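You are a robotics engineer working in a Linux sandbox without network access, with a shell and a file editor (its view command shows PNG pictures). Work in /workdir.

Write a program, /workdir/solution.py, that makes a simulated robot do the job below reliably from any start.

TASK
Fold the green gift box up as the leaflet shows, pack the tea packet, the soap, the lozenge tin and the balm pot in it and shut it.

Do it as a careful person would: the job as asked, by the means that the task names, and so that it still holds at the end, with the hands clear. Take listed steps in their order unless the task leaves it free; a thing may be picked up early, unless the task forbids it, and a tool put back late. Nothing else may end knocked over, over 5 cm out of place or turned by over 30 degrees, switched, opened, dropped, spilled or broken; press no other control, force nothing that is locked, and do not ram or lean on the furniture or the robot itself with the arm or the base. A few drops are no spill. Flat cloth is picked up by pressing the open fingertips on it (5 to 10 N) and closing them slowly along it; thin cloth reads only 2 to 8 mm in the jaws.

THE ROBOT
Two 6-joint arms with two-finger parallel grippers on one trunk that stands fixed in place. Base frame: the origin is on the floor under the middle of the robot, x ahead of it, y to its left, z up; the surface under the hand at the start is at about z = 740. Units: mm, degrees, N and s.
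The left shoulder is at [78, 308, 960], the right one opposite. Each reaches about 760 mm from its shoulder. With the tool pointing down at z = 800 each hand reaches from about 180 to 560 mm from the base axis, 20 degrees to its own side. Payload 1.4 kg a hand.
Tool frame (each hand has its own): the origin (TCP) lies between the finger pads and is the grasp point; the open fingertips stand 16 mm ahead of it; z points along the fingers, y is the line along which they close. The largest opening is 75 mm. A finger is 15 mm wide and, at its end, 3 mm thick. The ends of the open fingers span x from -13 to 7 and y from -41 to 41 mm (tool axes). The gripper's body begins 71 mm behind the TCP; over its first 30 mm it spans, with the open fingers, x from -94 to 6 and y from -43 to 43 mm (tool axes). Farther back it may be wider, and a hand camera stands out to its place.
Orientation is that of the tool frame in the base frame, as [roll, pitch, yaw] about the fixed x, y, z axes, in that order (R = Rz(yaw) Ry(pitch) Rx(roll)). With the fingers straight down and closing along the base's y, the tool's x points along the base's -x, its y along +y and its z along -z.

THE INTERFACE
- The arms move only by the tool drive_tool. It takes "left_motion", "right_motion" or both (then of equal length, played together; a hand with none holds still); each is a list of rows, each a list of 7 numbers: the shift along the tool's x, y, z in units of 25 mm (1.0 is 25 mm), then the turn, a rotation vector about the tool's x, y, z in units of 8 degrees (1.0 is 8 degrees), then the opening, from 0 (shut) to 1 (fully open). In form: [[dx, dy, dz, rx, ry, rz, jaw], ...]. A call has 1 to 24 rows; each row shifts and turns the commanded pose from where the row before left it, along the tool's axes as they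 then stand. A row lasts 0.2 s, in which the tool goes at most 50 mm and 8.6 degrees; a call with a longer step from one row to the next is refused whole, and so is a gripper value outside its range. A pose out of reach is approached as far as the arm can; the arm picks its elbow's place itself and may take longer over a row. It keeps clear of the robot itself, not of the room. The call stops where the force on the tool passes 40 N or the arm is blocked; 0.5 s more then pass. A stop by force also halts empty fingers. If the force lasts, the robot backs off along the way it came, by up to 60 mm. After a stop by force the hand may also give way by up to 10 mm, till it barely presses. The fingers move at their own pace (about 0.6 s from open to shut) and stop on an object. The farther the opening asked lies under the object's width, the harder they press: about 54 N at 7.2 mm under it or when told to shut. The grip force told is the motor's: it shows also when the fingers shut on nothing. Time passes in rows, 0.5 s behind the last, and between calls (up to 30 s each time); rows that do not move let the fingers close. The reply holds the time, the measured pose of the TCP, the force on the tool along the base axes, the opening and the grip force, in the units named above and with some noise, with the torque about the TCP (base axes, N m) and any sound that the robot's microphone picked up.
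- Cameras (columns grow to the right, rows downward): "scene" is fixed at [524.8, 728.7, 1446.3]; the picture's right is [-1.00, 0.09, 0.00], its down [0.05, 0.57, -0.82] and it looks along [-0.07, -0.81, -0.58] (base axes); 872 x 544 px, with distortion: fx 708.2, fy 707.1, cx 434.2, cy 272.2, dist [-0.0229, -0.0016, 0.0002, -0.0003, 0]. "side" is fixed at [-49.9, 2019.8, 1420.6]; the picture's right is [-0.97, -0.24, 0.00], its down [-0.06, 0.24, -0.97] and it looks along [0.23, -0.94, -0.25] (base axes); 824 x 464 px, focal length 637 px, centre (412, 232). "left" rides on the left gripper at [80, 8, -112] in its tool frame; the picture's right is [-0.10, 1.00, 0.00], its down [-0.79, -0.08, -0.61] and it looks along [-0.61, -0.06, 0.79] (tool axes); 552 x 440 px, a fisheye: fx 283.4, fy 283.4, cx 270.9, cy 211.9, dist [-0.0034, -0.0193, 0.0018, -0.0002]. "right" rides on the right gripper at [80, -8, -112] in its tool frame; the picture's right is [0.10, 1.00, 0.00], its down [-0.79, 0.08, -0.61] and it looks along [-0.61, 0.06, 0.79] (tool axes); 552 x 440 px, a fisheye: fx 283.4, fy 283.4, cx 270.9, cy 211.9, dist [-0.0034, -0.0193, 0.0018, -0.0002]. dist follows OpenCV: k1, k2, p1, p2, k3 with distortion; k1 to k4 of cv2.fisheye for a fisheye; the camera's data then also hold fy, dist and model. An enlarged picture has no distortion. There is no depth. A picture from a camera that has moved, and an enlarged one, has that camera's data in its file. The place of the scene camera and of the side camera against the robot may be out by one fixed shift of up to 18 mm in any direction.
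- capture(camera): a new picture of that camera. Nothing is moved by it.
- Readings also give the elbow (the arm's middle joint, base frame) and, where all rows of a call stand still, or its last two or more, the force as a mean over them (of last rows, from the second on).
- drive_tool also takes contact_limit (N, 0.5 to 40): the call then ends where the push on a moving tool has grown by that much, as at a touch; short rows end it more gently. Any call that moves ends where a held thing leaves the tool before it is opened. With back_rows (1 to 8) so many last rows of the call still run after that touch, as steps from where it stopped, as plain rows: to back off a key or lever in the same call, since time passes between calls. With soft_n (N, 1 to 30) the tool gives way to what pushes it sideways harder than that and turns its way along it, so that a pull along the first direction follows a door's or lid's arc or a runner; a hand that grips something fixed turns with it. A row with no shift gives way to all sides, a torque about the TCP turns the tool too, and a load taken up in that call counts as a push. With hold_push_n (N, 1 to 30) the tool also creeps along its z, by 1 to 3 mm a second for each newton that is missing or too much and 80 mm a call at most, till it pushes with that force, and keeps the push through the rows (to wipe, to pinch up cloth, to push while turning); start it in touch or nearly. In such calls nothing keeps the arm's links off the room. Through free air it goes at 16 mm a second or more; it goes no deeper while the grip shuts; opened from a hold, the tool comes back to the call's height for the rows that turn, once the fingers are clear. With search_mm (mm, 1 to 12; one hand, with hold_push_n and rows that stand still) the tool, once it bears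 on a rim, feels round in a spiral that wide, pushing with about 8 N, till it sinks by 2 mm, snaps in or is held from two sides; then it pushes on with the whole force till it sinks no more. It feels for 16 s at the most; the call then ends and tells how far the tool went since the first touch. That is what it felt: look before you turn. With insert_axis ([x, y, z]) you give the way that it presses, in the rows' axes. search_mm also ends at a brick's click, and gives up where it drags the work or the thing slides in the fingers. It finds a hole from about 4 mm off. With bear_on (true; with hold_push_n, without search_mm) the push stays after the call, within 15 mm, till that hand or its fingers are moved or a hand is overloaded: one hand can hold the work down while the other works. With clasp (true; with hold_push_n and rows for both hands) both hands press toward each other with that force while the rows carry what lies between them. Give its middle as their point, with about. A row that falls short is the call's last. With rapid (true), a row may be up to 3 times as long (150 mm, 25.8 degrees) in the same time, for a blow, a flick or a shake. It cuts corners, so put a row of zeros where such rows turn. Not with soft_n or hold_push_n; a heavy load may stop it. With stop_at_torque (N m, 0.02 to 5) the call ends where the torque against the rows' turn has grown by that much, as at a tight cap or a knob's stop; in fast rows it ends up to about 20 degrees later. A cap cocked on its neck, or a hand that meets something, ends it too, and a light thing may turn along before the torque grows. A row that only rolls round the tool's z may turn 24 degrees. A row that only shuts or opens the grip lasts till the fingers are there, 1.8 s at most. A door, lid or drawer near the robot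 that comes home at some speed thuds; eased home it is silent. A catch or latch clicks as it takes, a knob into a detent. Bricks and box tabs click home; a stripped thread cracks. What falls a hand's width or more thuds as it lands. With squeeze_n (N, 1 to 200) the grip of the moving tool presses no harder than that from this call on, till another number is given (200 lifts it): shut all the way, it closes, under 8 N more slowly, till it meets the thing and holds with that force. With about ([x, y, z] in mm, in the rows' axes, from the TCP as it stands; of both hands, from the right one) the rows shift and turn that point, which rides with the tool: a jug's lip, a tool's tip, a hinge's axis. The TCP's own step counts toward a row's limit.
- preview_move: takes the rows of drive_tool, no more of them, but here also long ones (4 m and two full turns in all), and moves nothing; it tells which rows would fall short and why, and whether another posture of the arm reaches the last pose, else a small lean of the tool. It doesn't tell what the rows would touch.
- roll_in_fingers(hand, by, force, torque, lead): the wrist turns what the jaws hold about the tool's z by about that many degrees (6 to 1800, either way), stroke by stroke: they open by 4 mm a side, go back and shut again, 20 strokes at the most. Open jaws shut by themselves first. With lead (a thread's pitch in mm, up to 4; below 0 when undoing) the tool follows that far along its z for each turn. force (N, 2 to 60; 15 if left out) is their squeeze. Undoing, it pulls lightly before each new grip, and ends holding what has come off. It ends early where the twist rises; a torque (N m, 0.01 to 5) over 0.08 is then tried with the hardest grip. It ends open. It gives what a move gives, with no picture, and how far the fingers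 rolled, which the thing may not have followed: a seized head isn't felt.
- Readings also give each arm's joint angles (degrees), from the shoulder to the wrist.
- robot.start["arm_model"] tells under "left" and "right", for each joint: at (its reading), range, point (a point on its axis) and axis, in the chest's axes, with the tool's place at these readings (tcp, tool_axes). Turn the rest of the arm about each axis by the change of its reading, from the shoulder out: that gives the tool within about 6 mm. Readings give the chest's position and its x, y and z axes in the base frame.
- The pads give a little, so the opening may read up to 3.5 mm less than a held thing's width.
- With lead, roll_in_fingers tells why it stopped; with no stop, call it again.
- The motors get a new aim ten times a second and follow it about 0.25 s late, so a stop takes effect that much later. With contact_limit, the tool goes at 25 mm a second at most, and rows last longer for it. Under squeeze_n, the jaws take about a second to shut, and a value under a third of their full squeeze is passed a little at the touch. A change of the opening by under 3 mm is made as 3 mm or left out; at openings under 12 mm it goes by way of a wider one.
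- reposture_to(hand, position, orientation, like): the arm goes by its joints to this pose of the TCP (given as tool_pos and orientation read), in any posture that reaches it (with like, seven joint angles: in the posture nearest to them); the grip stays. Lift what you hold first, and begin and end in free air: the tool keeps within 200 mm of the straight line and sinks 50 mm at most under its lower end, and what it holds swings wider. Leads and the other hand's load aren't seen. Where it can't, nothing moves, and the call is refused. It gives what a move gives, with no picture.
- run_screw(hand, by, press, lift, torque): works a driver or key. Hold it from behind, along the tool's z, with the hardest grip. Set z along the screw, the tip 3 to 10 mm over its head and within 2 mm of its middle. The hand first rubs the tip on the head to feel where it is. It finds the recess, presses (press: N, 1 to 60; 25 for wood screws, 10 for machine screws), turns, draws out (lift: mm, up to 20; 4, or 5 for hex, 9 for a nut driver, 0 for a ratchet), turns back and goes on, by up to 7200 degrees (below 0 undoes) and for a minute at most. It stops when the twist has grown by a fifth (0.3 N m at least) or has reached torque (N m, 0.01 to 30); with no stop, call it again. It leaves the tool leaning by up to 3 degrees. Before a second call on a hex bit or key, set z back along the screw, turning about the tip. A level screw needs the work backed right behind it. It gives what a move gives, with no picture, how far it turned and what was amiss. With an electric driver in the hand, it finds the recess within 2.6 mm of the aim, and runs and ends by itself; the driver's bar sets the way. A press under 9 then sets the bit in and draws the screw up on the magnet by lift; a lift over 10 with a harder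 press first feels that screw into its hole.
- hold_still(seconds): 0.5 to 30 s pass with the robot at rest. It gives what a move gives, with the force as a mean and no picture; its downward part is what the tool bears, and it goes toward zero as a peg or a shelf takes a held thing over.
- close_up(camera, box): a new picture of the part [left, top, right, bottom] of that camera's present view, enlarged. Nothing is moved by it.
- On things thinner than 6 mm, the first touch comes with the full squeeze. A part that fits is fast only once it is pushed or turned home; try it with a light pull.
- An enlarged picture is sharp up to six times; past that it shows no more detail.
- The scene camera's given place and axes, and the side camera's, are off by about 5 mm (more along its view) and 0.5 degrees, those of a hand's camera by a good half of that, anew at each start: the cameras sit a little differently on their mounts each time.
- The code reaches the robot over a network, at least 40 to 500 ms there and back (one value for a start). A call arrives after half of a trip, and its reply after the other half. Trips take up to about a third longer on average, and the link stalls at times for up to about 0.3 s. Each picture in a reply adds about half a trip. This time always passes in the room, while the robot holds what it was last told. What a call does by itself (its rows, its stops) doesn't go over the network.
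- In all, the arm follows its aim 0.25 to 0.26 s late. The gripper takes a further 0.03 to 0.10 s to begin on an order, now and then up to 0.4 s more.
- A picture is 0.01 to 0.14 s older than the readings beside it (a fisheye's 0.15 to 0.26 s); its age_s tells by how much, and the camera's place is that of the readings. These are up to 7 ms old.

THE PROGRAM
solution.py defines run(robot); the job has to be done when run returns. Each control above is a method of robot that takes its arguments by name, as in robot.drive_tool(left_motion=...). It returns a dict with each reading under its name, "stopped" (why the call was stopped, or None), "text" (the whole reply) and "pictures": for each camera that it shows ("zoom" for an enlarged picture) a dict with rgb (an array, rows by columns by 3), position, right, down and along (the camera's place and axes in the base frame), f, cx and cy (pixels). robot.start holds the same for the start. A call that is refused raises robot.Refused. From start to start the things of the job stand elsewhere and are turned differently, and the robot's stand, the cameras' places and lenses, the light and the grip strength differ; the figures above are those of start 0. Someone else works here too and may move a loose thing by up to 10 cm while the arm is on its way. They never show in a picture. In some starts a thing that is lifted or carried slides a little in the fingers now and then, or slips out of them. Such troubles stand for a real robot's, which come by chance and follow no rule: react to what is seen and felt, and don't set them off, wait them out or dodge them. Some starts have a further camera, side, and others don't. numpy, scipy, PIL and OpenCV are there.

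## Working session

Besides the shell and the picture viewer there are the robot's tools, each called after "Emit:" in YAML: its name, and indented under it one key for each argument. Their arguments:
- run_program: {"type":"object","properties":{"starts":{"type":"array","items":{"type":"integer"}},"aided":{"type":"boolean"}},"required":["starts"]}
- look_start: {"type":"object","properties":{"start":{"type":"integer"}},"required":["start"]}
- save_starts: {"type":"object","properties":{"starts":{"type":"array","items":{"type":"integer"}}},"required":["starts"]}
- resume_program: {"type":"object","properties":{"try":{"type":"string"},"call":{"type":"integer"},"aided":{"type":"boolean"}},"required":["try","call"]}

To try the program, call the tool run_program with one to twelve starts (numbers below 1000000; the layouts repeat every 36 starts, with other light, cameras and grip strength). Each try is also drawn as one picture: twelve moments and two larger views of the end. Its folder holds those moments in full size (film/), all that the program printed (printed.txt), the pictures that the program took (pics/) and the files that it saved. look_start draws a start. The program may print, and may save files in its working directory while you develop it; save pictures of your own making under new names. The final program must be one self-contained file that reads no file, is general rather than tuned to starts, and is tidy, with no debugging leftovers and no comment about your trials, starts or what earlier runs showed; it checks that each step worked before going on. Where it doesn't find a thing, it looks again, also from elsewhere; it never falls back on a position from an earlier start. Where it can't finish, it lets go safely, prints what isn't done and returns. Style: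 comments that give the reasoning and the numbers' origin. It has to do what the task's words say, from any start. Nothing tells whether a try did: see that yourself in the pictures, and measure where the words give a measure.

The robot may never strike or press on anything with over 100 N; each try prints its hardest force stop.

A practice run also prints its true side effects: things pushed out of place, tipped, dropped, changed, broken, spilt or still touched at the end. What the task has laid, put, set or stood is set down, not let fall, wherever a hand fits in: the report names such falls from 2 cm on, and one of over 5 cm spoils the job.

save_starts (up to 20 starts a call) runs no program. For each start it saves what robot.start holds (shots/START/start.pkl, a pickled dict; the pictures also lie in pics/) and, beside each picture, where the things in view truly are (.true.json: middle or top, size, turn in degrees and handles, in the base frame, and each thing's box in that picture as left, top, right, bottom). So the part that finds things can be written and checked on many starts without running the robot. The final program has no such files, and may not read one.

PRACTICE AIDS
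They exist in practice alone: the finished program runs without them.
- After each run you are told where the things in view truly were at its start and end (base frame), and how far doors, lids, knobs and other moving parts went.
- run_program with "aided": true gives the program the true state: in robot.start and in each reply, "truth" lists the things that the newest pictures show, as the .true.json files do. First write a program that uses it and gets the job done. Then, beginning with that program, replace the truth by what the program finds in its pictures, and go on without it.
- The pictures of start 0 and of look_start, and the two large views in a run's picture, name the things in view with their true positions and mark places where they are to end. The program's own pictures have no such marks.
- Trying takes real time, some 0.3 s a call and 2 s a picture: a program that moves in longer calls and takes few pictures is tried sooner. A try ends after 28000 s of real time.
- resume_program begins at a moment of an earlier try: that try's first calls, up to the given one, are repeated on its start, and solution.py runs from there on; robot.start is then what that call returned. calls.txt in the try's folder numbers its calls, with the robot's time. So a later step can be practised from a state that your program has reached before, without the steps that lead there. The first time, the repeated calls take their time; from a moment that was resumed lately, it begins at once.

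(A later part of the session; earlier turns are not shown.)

```bash
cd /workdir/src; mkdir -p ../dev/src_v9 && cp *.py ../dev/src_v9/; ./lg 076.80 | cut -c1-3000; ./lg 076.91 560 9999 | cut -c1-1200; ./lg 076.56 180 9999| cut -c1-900
```

```text
== 076_start80; 22 room [(6, -320), (96, 891), (180, 739), (-84, -47)]; 22 rs p18 p30 p41 p72 f84; >465,-261,212; 78 ls p8 p24 p46 p72 f84; >467,-271,210; 157 fold_ear rfe rfe:91; 183 fold_ear lfe lfe:91; 196 fold_ear rbe rbe:96; >461,-224,164; 211 fold_ear lbe lbe:95; 235 inn p7 p19 p27 p52; 330 look rs 279/298 479 -264 166 ERR top:13 inn:-14; 288 crease_top top:46 inn:58 rbe:94 lbe:94; 330 fro p16(rs:77)(ls:77) p27 p56; >438,-175,185; 416 NOTE stopped in row 6 (right hand): at 40 N J 0 50 89 44 54 -6; 365 roll_front !! stopped in row 6 (right hand): the force on t; 423 look rs 325/356 457 -174 187 ERR fro:-19 top:-21 inn:-53; 432 look l 129/143 456 -174 188 ERR top:-21 inn:-64 rfe:-7; 479 press_tabs fro:90 top:83 inn:96 rs:89 rfe:90 rbe:89 ls:89 lfe:90 TAB -68.8 -0.19; 423 roll_front TAB -68.8 -0.19; 508 NOTE heard: click, click; 545 look r 127/149 462 -175 188 ERR top:13 rfe:-5; 553 look rs 280/311 465 -175 188 ERR top:14; 543 press_tabs top:81 inn:98 ls:92 lbe:91 TAB -68.9 0.03; 489 roll_front TAB -68.9 0.03; 564 look rs FAILED 0/0 609 -199 118; >602,-196,118; 553 rw p30 p73 f96; 599 lw p26 p66 f96; >548,-108,111; >572,-133,146; 633 tuc p28 p53; >549,-153,166; 687 crease_back bac:31 rbe:95; >407,-83,185; 713 pack tea packet rbe:85; 750 pack soap; 769 pack lozenge tin; 794 pack balm pot; >431,-108,185; 819 shut_lid tuc:38; 894 look ls FAILED 0/0 435 -112 185 PLACE [423.8 -17.7 179.1]; 861 shut_lid lid:49 tuc:40; >442,-109,189; 938 look ls FAILED 0/0 446 -110 189 ERR lid:-7 tuc:6 PLACE [424.8 -11.2 184.1]; 896 shut_lid tuc:36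; 954 look rs 110/128 444 -104 189 ERR tuc:-33; >442,-104,190; 984 look ls FAILED 0/0 445 -105 190 ERR lid:-7 PLACE [424.1 -7.2 184.9]; 940 shut_lid tuc:40; TROUBLE it did not come right in 4 tries; end 986 1582.4 real 3011

== 076_start91; 561 pack lozenge tin; 588 pack lozenge tin; 613 pack lozenge tin; 635 pack lozenge tin; 657 pack lozenge tin; 681 pack lozenge tin; TROUBLE it did not come right in 6 tries; end 703 1157.4 real 2017

== 076_start56; >353,-272,169; 201 NOTE right hand row 1 (row 1: the arm would meet the robot's body; short by 11.0 mm and 0.0 degrees) J -32 -6 150 33 90 80; 185 fold_ear rbe !! a hand fell short of its way; 212 NOTE right hand row 1 (row 1: the arm would meet the robot's body; short by 11.0 mm and 0.0 degrees) J -32 -6 150 33 90 81; 208 fold_ear rbe !! a hand fell short of its way; 223 NOTE right hand row 1 (row 1: the arm would meet the robot's body; short by 11.0 mm and 0.0 degrees) J -32 -6 150 33 90 81; 219 fold_ear rbe !! a hand fell short of its way; 235 NOTE right hand row 1 (row 1: the arm would meet the robot's body; short by 8.0 mm and 0.0 degrees) J -32 -5 150 32 90 80; 230 fold_ear rbe !! a hand fell short of its way; 246 NOTE right hand row 1 (row 1: the arm would meet the robot's body; short by 11.0 mm and 0.0 degrees) J -32 -6 150 33 90 80; 241 fold_ear rbe !! a hand fel
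```

```bash
cd /workdir; ls src; wc -l src/[a-z]_*.py
```

```text
a_core.py
b_box.py
c_see.py
d_goods.py
e1.py
e2.py
e3.py
e4.py
e5.py
e6.py
e7.py
e_bench.py
ed.py
f_fold.py
full.py
g_job.py
h_run.py
l2
lg
mk
mkfinal
mos.py
off.py
t1.py
t10.py
t11.py
t12.py
t13.py
t14.py
t15.py
t16.py
t17.py
t18.py
t19.py
t2.py
t20.py
t21.py
t22.py
t3.py
t4.py
t5.py
t6.py
t7.py
t8.py
t9.py
y_draw.py
z_dev.py
   381 src/a_core.py
   130 src/b_box.py
   437 src/c_see.py
   151 src/d_goods.py
   276 src/e_bench.py
   352 src/f_fold.py
   222 src/g_job.py
    13 src/h_run.py
    32 src/y_draw.py
    96 src/z_dev.py
  2090 total
```

```bash
cd /workdir/src; cat a_core.py b_box.py
```

```text
"""Fold the gift box, pack the four goods and shut it."""
import re
from collections import namedtuple
from contextlib import suppress
from itertools import chain

import cv2
import numpy as np
from scipy.optimize import least_squares
from scipy.spatial.transform import Rotation

TABLE = 740.0   # height of the table top, from the task
HALF = 0.8      # half the card's thickness: the jaws read 1.6 mm on it
UP = np.array([0.0, 0.0, 1.0])


class Trouble(Exception):
    """A step could not be done; the text says why."""


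class Setback(Trouble):
    """A move went wrong in a way that another try may mend."""


# --------------------------------------------------------------------------
# Poses (4 x 4 matrices; mm and degrees)
# --------------------------------------------------------------------------

def unit(v):
    v = np.asarray(v, float)
    return v / (np.linalg.norm(v, axis=-1, keepdims=True) + 1e-12)


def sin(degrees):
    return np.sin(np.radians(degrees))


def cos(degrees):
    return np.cos(np.radians(degrees))


def acos(value):
    return np.degrees(np.arccos(np.clip(value, -1, 1)))


def asin(value):
    return 90 - acos(value)


def heading(x, y):
    return np.degrees(np.arctan2(y, x))


def wrap(degrees, period=360.0):
    return (degrees + period / 2) % period - period / 2


def shift(x, y, z):
    pose = np.eye(4)
    pose[:3, 3] = x, y, z
    return pose


def turn(vector, about=(0, 0, 0)):
    """The turn by a rotation vector about a point."""
    pose = np.eye(4)
    pose[:3, :3] = cv2.Rodrigues(np.radians(np.asarray(vector, float)))[0]
    pose[:3, 3] = about - pose[:3, :3] @ about
    return pose


def lying(x, y, yaw):
    """The pose of card on the table, or a stack of them."""
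    pose = np.tile(shift(0, 0, TABLE + HALF), np.shape(yaw) + (1, 1))
    pose[..., 0, :] = np.stack([cos(yaw), -sin(yaw), 0 * yaw, x], -1)
    pose[..., 1, :] = np.stack([sin(yaw), cos(yaw), 0 * yaw, y], -1)
    return pose


def turn_of(pose):
    return Rotation.from_matrix(pose[:3, :3]).as_rotvec(degrees=True)


def frame(x, y, z, origin=(0, 0, 0)):
    """The pose with these axes, made square since given axes are rounded."""
    u, _, v = np.linalg.svd(np.column_stack([x, y, z]))
    pose = shift(*origin)
    pose[:3, :3] = u @ v
    return pose


def inv(pose):
    return np.linalg.inv(pose)


def apply(pose, points):
    return np.asarray(points, float) @ pose[:3, :3].T + pose[:3, 3]


def between(a, b, part):
    pose = a @ turn(turn_of(inv(a) @ b) * part)
    pose[:3, 3] += (b - a)[:3, 3] * part
    return pose


def gap(a, b):
    """Distance and angle between two poses."""
    return np.linalg.norm((b - a)[:3, 3]), np.linalg.norm(turn_of(inv(a) @ b))


def nudge(values, about=(0, 0, 0)):
    """A small shift (first three values) and turn (last three)."""
    return shift(*values[:3]) @ turn(values[3:], about)


def twists(points, directions):
    """Per degree about each axis: how the origin shifts, and the turn in radians."""
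    spin = np.radians(np.atleast_2d(directions))
    return np.hstack([np.cross(points, spin), spin])


def nudge_twists(about):
    return np.vstack([np.eye(3, 6), twists(about, np.eye(3))])


# --------------------------------------------------------------------------
# The arms
# --------------------------------------------------------------------------

TIP = np.array([3.0, 0.0, 16.0])   # foremost point of the rounded fingertips
WIDE = 75.0                        # largest opening
CAMERA = np.array([80.0, 0, -112, 1])   # the place of a hand's camera (tool axes)
WORK = np.array([400.0, -200.0, TABLE])   # any point amid the work: pivot of corrections

# A point of a path: the tool's true pose, the opening (None: as before), and
# the force that the point `at` of the tool is to exert there.
Way = namedtuple("Way", "pose jaw force at", defaults=(None, (0, 0, 0), TIP))


def placed(pose, way):
    """A way point that is given in the axes of `pose`, in the axes outside it."""
    return way._replace(pose=pose @ way.pose, force=pose[:3, :3] @ way.force)


def lifted(way, height):
    """The way point in free air that far above a given one."""
    return Way(shift(0, 0, height) @ way.pose, way.jaw, at=way.at)


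class Arm:
    """One arm: its kinematics, its errors, and what it was last told."""

    JOINTS = [0, 1, 3, 4, 5, 6]   # the third of the seven readings is always zero
    # Nm per radian, from the joints' lag against the force read while pressing:
    # 80 and 10 in the motors, less a tenth for the links' own give.
    STIFFNESS = np.array([73.0, 73, 72, 9.5, 8.8, 8.8])
    # Degrees by which friction leaves each joint short of its command.
    FRICTION = np.array([0.2, 0.35, 0.3, 0.3, 0.2, 0.25])
    # Facing ahead with the upper arm upright and the hand straight down.
    SQUARE = np.array([0.0, 0, 90, 90, 90, 0])

    def __init__(self, name, start):
        self.name = name
        model = start["arm_model"][name]
        chest = np.round(start["chest position"])
        self.home = np.array(model["at"])[self.JOINTS]
        self.limits = np.array(model["range"], float)[self.JOINTS].T
        self.limits[0, 2] = 24   # the elbow is straight at 14; keep some bend in hand
        self.limits[1, 3] = 81   # the wrist may meet its stop 7 degrees before the given one
        self.points = np.array(model["point"])[self.JOINTS] + chest
        self.axes = unit(np.array(model["axis"])[self.JOINTS])
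        self.tool = frame(*model["tool_axes"], np.array(model["tcp"]) + chest)
        tool, (_, shoulder, elbow, wrist, cross, _), axes = self.chain(self.SQUARE)
        self.mirror = np.sign(axes[0, 2])   # the left arm's joints count the other way round
        self.shoulder = shoulder - self.points[0]
        self.links = np.linalg.norm(elbow - shoulder), np.linalg.norm(wrist - elbow), wrist[2] - cross[2]
        self.crook = heading(*(wrist - elbow)[::2])
        self.cross = apply(inv(tool), wrist - UP * self.links[2])   # where the last two axes meet
        self.offsets = np.zeros(6)   # true joint angles less their readings
        self.footing = np.eye(4)     # what is left of the error beside those
        self.note(start)
        self.restart()
        self.jaw = min(WIDE, self.width)

    def chain(self, joints):
        """The tool's pose, and a point and the direction of each joint's axis."""
        pose, points, axes = np.eye(4), [], []
        for point, axis, angle in zip(self.points, self.axes, joints - self.home):
            points.append(apply(pose, point))
            axes.append(pose[:3, :3] @ axis)
            pose = pose @ turn(axis * angle, point)
        return pose @ self.tool, np.array(points), np.array(axes)

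    def solve(self, pose):
        """Joint angles for a pose, or for a stack of them, whatever their limits.

        Beyond the arm's length the elbow's angle falls on by a degree per millimetre.
        """
        upper, fore, drop = self.links
        x, y, z = (pose[..., :3, :3] @ self.cross + pose[..., :3, 3] - self.points[0]).T
        facing = heading(x, y)
        ahead = Rotation.from_rotvec(np.multiply.outer(-facing, UP), degrees=True)
        pitch, lean, roll = (ahead * Rotation.from_matrix(pose[..., :3, :3] * [-1, 1, -1])
                             ).as_euler("YXZ", degrees=True).T
        out = np.hypot(x, y) + drop * sin(pitch) - self.shoulder[0]
        up = z + drop * cos(pitch) - self.shoulder[2]
        span = np.hypot(out, up)
        bend = acos((span ** 2 - upper ** 2 - fore ** 2) / (2 * upper * fore))
        elbow = bend + self.crook - np.maximum(0, span - upper - fore)
        bend = np.maximum(bend, self.limits[0, 2] - self.crook)
        lift = heading(up, out) - heading(upper + fore * cos(bend), fore * sin(bend))
        return np.stack([self.mirror * facing, lift, elbow, pitch - lift - bend - self.crook + 180,
                         90 - self.mirror * lean, -self.mirror * roll], -1)

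    def note(self, reply):
        """Take in the readings of a reply."""
        self.reading = shift(*reply[self.name + "_tool_pos"])
        self.reading[:3, :3] = Rotation.from_euler(
            "xyz", reply[self.name + "_orientation"], degrees=True).as_matrix()
        self.joints = self.solve(self.reading)
        self.width = reply[self.name + "_gripper_width"]
        self.grip = reply[self.name + "_finger_force"]
        self.force = np.array(reply[self.name + "_wrist_force"])

    def restart(self):
        """At the start and after a stop the commanded pose is the measured one."""
        self.command = self.reading
        self.drag = np.zeros(6)   # the friction that the command makes up for
        self.way = Way(self.pose)

    def level_with(self, part):
        """At rest in free air: put that part of the tool's lag down to the command.

        Rows are relative and the command itself is never told, so this both
        keeps the reckoning of it true and makes the next move take out the lag.
        """
        self.command = between(self.command, self.chain(self.joints + self.drag)[0], part)

    @property
    def pose(self):
        return self.footing @ self.chain(self.joints + self.offsets)[0]

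    def posture(self, pose):
        """The joints' readings at which the tool truly has a pose."""
        return self.solve(inv(self.footing) @ pose) - self.offsets

    def levers(self, way):
        """Each joint's torque (N m) per newton along each axis."""
        pose, points, axes = self.chain(self.solve(way.pose))
        return np.cross(axes, apply(pose, way.at) - points) / 1000

    def strain(self, way):
        """The joints are springs: degrees to command beyond their place for a force."""
        return np.degrees(self.levers(way) @ way.force / self.STIFFNESS)

    def slack(self, poses, load=None):
        """About how many millimetres the tool could stray from each pose within the arm's limits.

        These bind the command, which under the force of a way point `load` lies beyond the pose.
        """
        joints, strain = self.posture(poses), 0.0
        if load:
            strain, bent = self.strain(load), self.solve(load.pose)
            poses = poses @ inv(self.chain(bent)[0]) @ self.chain(bent + strain)[0]
        margins = np.minimum(joints + np.minimum(strain, 0) - self.limits[0],
                             self.limits[1] - joints - np.maximum(strain, 0))
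        margins[..., 2] -= 12   # a nearly straight elbow's friction is read as a large force
        # What the gripper's body and its camera keep from the front edge of the beam
        # that bears the shoulders: fitted to the answers of preview_move.
        body = poses[..., 0, :] @ (-40, 0, -70, 1) - 235
        camera = np.linalg.norm(np.maximum(0, poses[..., 0:3:2, :] @ CAMERA - (100, 815)), axis=-1) - 85
        return np.min([(margins * [3, 3, 1, 3, 3, 3]).min(-1), body, camera], 0)

    def reaches(self, *ways):
        return all(self.slack(way.pose, way) > 3 for way in ways)

    def outward(self, point):
        """The level direction from this arm's shoulder to a point."""
        return unit((point - self.points[0]) * [1, 1, 0])

    def aim(self, way):
        """Go on to a way point; gives the pose to command for it."""
        joints = self.posture(way.pose)
        self.drag = np.clip(self.drag + joints - self.posture(self.way.pose), -self.FRICTION, self.FRICTION)
        self.way, self.jaw = way, way.jaw
        return self.chain(np.clip(joints + self.strain(way) + self.drag, *self.limits))[0]

    def steps(self, ways, speed, spin):
        """Way points one row apart, at most `speed` mm and `spin` degrees."""
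        last, steps = self.way._replace(jaw=self.jaw), []
        for way in ways:
            way = way._replace(jaw=last.jaw if way.jaw is None else way.jaw)
            far, angle = gap(last.pose, way.pose)
            # The joints take up a load at different paces: over 6 N a row the tip skids.
            push = np.linalg.norm(np.subtract(way.force, last.force))
            count = max(1, int(np.ceil(max(far / speed, angle / spin, push / 6) - 1e-6)))
            for part in np.arange(1, count + 1) / count:
                steps.append(Way(between(last.pose, way.pose, part), *(
                    np.multiply(a, 1 - part) + np.multiply(b, part) for a, b in zip(last[1:], way[1:]))))
            last = way
        return steps


class Rig:
    """Moves the arms along paths given as true poses."""

    def __init__(self, robot):
        self.robot = robot
        self.left, self.right = (Arm(name, robot.start) for name in ("left", "right"))
        self.arms = (self.left, self.right)
        self.clicks = 0   # as heard by the microphone

    def note(self, reply):
        for arm in self.arms:
            arm.note(reply)
        self.clicks += reply["text"].count("click")

    def wait(self, seconds):
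        self.note(self.robot.hold_still(seconds=seconds))

    def move(self, arm, *ways, **options):
        self.move_both({arm: ways}, **options)

    def move_both(self, paths, speed=40.0, spin=8.0, holding=False, **options):
        """Play the arms' paths together; a stop is a setback."""
        steps = {arm: arm.steps(ways, speed, spin) for arm, ways in paths.items()}
        rows, step_of_row = {arm: [] for arm in paths}, []
        for index in range(max(map(len, steps.values()))):
            aims = {arm: arm.aim(ways[min(index, len(ways) - 1)]) for arm, ways in steps.items()}
            # The interface refuses rows of over 50 mm or 8.6 degrees.
            parts = 1 + int(max(np.divide(gap(arm.command, aims[arm]), (49, 8.5)).max()
                                for arm in paths))
            step_of_row += [index] * parts
            for arm in paths:
                for left in range(parts, 0, -1):
                    pose = between(arm.command, aims[arm], 1 / left)
                    step, arm.command = inv(arm.command) @ pose, pose
                    row = np.r_[step[:3, 3] / 25, turn_of(step) / 8, np.clip(arm.jaw / WIDE, 0, 1)]
                    rows[arm].append(row.tolist())
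        for first in range(0, len(step_of_row), 24):
            motions = {arm.name + "_motion": rows[arm][first:first + 24] for arm in paths}
            reply = self.robot.drive_tool(**motions, **options)
            self.note(reply)
            if reply["stopped"] or "out of reach" in reply["text"]:
                idle = {arm: [arm.way] for arm in self.arms if np.any(arm.way.force)}
                for arm in self.arms:
                    arm.restart()
                slip = re.search(r"row (\d+).*left the tool", reply["text"])
                if holding or not slip:
                    raise Setback(reply["stopped"] or "a hand fell short of its way")
                # Card that gives way between the fingers is told as lost, too.
                done = step_of_row[:first + int(slip[1])][-1] + 1
                rest = {arm: ways[done:] or ways[-1:] for arm, ways in steps.items()}
                return self.move_both({**idle, **rest}, speed, spin, **options)

    def settle(self, arm, **options):
        """In free air: take out what the tool still lies off its way point."""
        for _ in range(3):
            if gap(arm.pose, arm.way.pose)[0] < 1.5:
                return
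            arm.level_with(0.75)   # the rest may be friction, which changes sign
            self.move(arm, arm.way, **options)

    def route(self, arm, goal, height):
        """From rest in free air: way points up to `height`, across and down to the goal."""
        arm.level_with(1.0)
        ends = [shift(0, 0, max(0.0, height - pose[2, 3])) @ pose for pose in (arm.way.pose, goal.pose)]
        here, there = np.clip(arm.solve(np.array(ends)), *arm.limits)
        ways = [Way(ends[0])] if ends[0][2, 3] > arm.way.pose[2, 3] + 1 else []
        # Turning as the joints would keeps the wrist's roll within its range.
        count = 1 + int(np.abs(there - here).max() / 40)
        for part in np.arange(1, count + 1) / count:
            pose = arm.chain(here + (there - here) * part)[0]
            if ends[0][2, :3] @ ends[1][2, :3] > cos(3):   # equally tilted ends: a load stays level
                up = pose[:3, :3] @ ends[1][2, :3]
                pose = turn(unit(np.cross(up, UP)) * acos(up[2])) @ pose
            pose[:3, 3] = between(*ends, part)[:3, 3]
            ways.append(Way(pose, goal.jaw))
        return ways + [goal]


# --------------------------------------------------------------------------
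# The blank
# --------------------------------------------------------------------------
# Its own axes: origin amid the base, y toward the lid, z up. The outlines were
# measured in close-ups of the flat blank. A fold's angle is 0 when flat and 90
# in the finished box.

Panel = namedtuple("Panel", "parent hinge out outline")


def make_panels():
    """Each panel's parent, the middle of its fold, the way it points, its outline."""
    def both(half):
        return half + [(-x, y) for x, y in half[::-1]]

    panels = {
        "base": (None, (0, 0), (1, 0), both([(86.3, -75.6), (86.3, 75.6)])),
        "front": ("base", (0, -75.6), (0, -1), both([(87.2, -124), (87.2, -75.6)])),
        "top": ("front", (0, -124), (0, -1), both([(84.3, -130), (84.3, -124)])),
        "inner": ("top", (0, -130), (0, -1), both(
            [(28.7, -176.7), (31, -179.4), (63, -179.4), (65.3, -176.7), (80.5, -176.7),
             (84.3, -130)])),
        "back": ("base", (0, 75.6), (0, 1), both([(87.2, 75.6), (87.2, 124.3)])),
        "lid": ("back", (0, 124.3), (0, 1), both([(82.4, 124.3), (82.4, 267.3)])),
        "tuck": ("lid", (0, 267.3), (0, 1), both([(77.4, 267.3), (66.5, 308.6)])),
    }
    for side, s in (("right ", 1), ("left ", -1)):
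        for name, parent, (x, y), out, outline in (
            ("side", "base", (86.3, 0), (s, 0),
             [(86.3, -72.7), (134.6, -72.7), (134.6, 72.7), (86.3, 72.7)]),
            ("front ear", side + "side", (110, -72.7), (0, -1),
             [(88.4, -132.8), (123, -132.8), (132.5, -113.7), (132.5, -72.7), (88.4, -72.7)]),
            ("back ear", side + "side", (110, 72.7), (0, 1),
             [(88.4, 72.7), (132.5, 72.7), (132.5, 108.5), (123, 127.8), (88.4, 127.8)]),
            ("wing", "lid", (82.4, 210), (s, 0),
             [(82.4, 130), (88, 132), (95, 137), (104, 146), (115, 160), (124.4, 175),
              (124.4, 245.3), (82.4, 260.6)]),
        ):
            panels[side + name] = (parent, (s * x, y), out, [(s * u, v) for u, v in outline][::s])
    return {name: Panel(parent, np.r_[hinge, 0.0], np.r_[out, 0.0], np.array(outline, float))
            for name, (parent, hinge, out, outline) in panels.items()}


PANELS = make_panels()
NAMES = list(PANELS)
FOLDS = NAMES[1:]
# The two slots in the base, clockwise since they are holes.
SLOTS = [np.array([(a, -72.2), (a, -67.8), (b, -67.8), (b, -72.2)])
         for a, b in ((30, 63), (-63, -30))]


def lineage(name):
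    """The folds between the base and a panel."""
    return [] if name == "base" else lineage(PANELS[name].parent) + [name]


MOVED_BY = np.array([[fold in lineage(name) for fold in FOLDS] for name in NAMES])


def within(outline, points):
    """Which points lie inside a polygon."""
    a, b = outline, np.roll(outline, -1, 0)
    x, y = points[:, 0, None], points[:, 1, None]
    across = (a[:, 1] > y) != (b[:, 1] > y)
    reach = a[:, 0] + (b[:, 0] - a[:, 0]) * (y - a[:, 1]) / (b[:, 1] - a[:, 1] + 1e-12)
    return (across & (x < reach)).sum(1) % 2 == 1


def edge_points(spacing=4.0):
    """Points round the flat panels: their outward normals, panels, and whether the card ends there."""
    points, normals, owners = [], [], []
    for owner, outline in [*enumerate(p.outline for p in PANELS.values()), *((0, s) for s in SLOTS)]:
        for a, b in zip(outline, np.roll(outline, -1, 0)):
            count = int((np.linalg.norm(b - a) - 2) / spacing)
            along = unit(b - a)
            for k in range(count):
                points.append([*((a + b) / 2 + along * spacing * (k - (count - 1) / 2)), 0])
                normals.append([along[1], -along[0], 0])
                owners.append(owner)
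    points, normals, owners = map(np.array, (points, normals, owners))
    beside = points + 0.3 * normals
    joined = (np.any([within(panel.outline, beside) for panel in PANELS.values()], 0)
              & ~np.any([within(slot, beside) for slot in SLOTS], 0))
    return points, normals, owners, ~joined


EDGE_POINTS, EDGE_NORMALS, EDGE_OWNERS, EDGE_IS_CUT = edge_points()


def panel_poses(pose, angles):
    """For each panel, the pose that takes its flat outline to where it is."""
    poses = {"base": pose}
    for name, angle in zip(FOLDS, angles):
        panel = PANELS[name]
        poses[name] = poses[panel.parent] @ turn(np.cross(panel.out, UP) * angle, panel.hinge)
    return np.array(list(poses.values()))


def showing_edges(poses, eye, focal, chosen):
    """Of the chosen edge points, those at which green ends as seen from `eye`.

    That is where no panel hides the point, and either no panel lies behind it
    or the card's brown core shows at least a pixel wide. Gives the points, the
    directions along their edges, and their indices.
    """
    index = np.flatnonzero(chosen)
    own = poses[EDGE_OWNERS[index]]
    points = np.einsum("nij,nj->ni", own[:, :3, :3], EDGE_POINTS[index]) + own[:, :3, 3]
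    normals = np.einsum("nij,nj->ni", own[:, :3, :3], EDGE_NORMALS[index])
    sight = unit(eye - points)
    slant = (own[:, :3, 2] * sight).sum(1)
    faces = own[:, :3, 2] * np.sign(slant)[:, None]
    points = points + HALF * faces
    per_mm = focal / np.linalg.norm(eye - points, axis=1)
    core = EDGE_IS_CUT[index] & (2 * HALF * (normals * sight).sum(1) * per_mm > 1)
    along = np.cross(faces, normals)
    beside = points + unit(np.cross(along, sight)) * (2 / per_mm)[:, None]
    hidden = np.abs(slant) < 0.1   # a face seen edge-on shows no green
    backed = np.zeros(len(index), bool)
    for k, (pose, panel) in enumerate(zip(poses, PANELS.values())):
        start, ends = (eye - pose[:3, 3]) @ pose[:3, :3], (beside - pose[:3, 3]) @ pose[:3, :3]
        part = start[2] / (start[2] - ends[:, 2] + 1e-9)
        hit = within(panel.outline, start + (ends - start) * part[:, None])
        hit &= (part > 0) & (EDGE_OWNERS[index] != k)
        hidden |= hit & (part < 1.01)
        backed |= hit
    shows = ~hidden & (core | ~backed)
    return points[shows], along[shows], index[shows]
```

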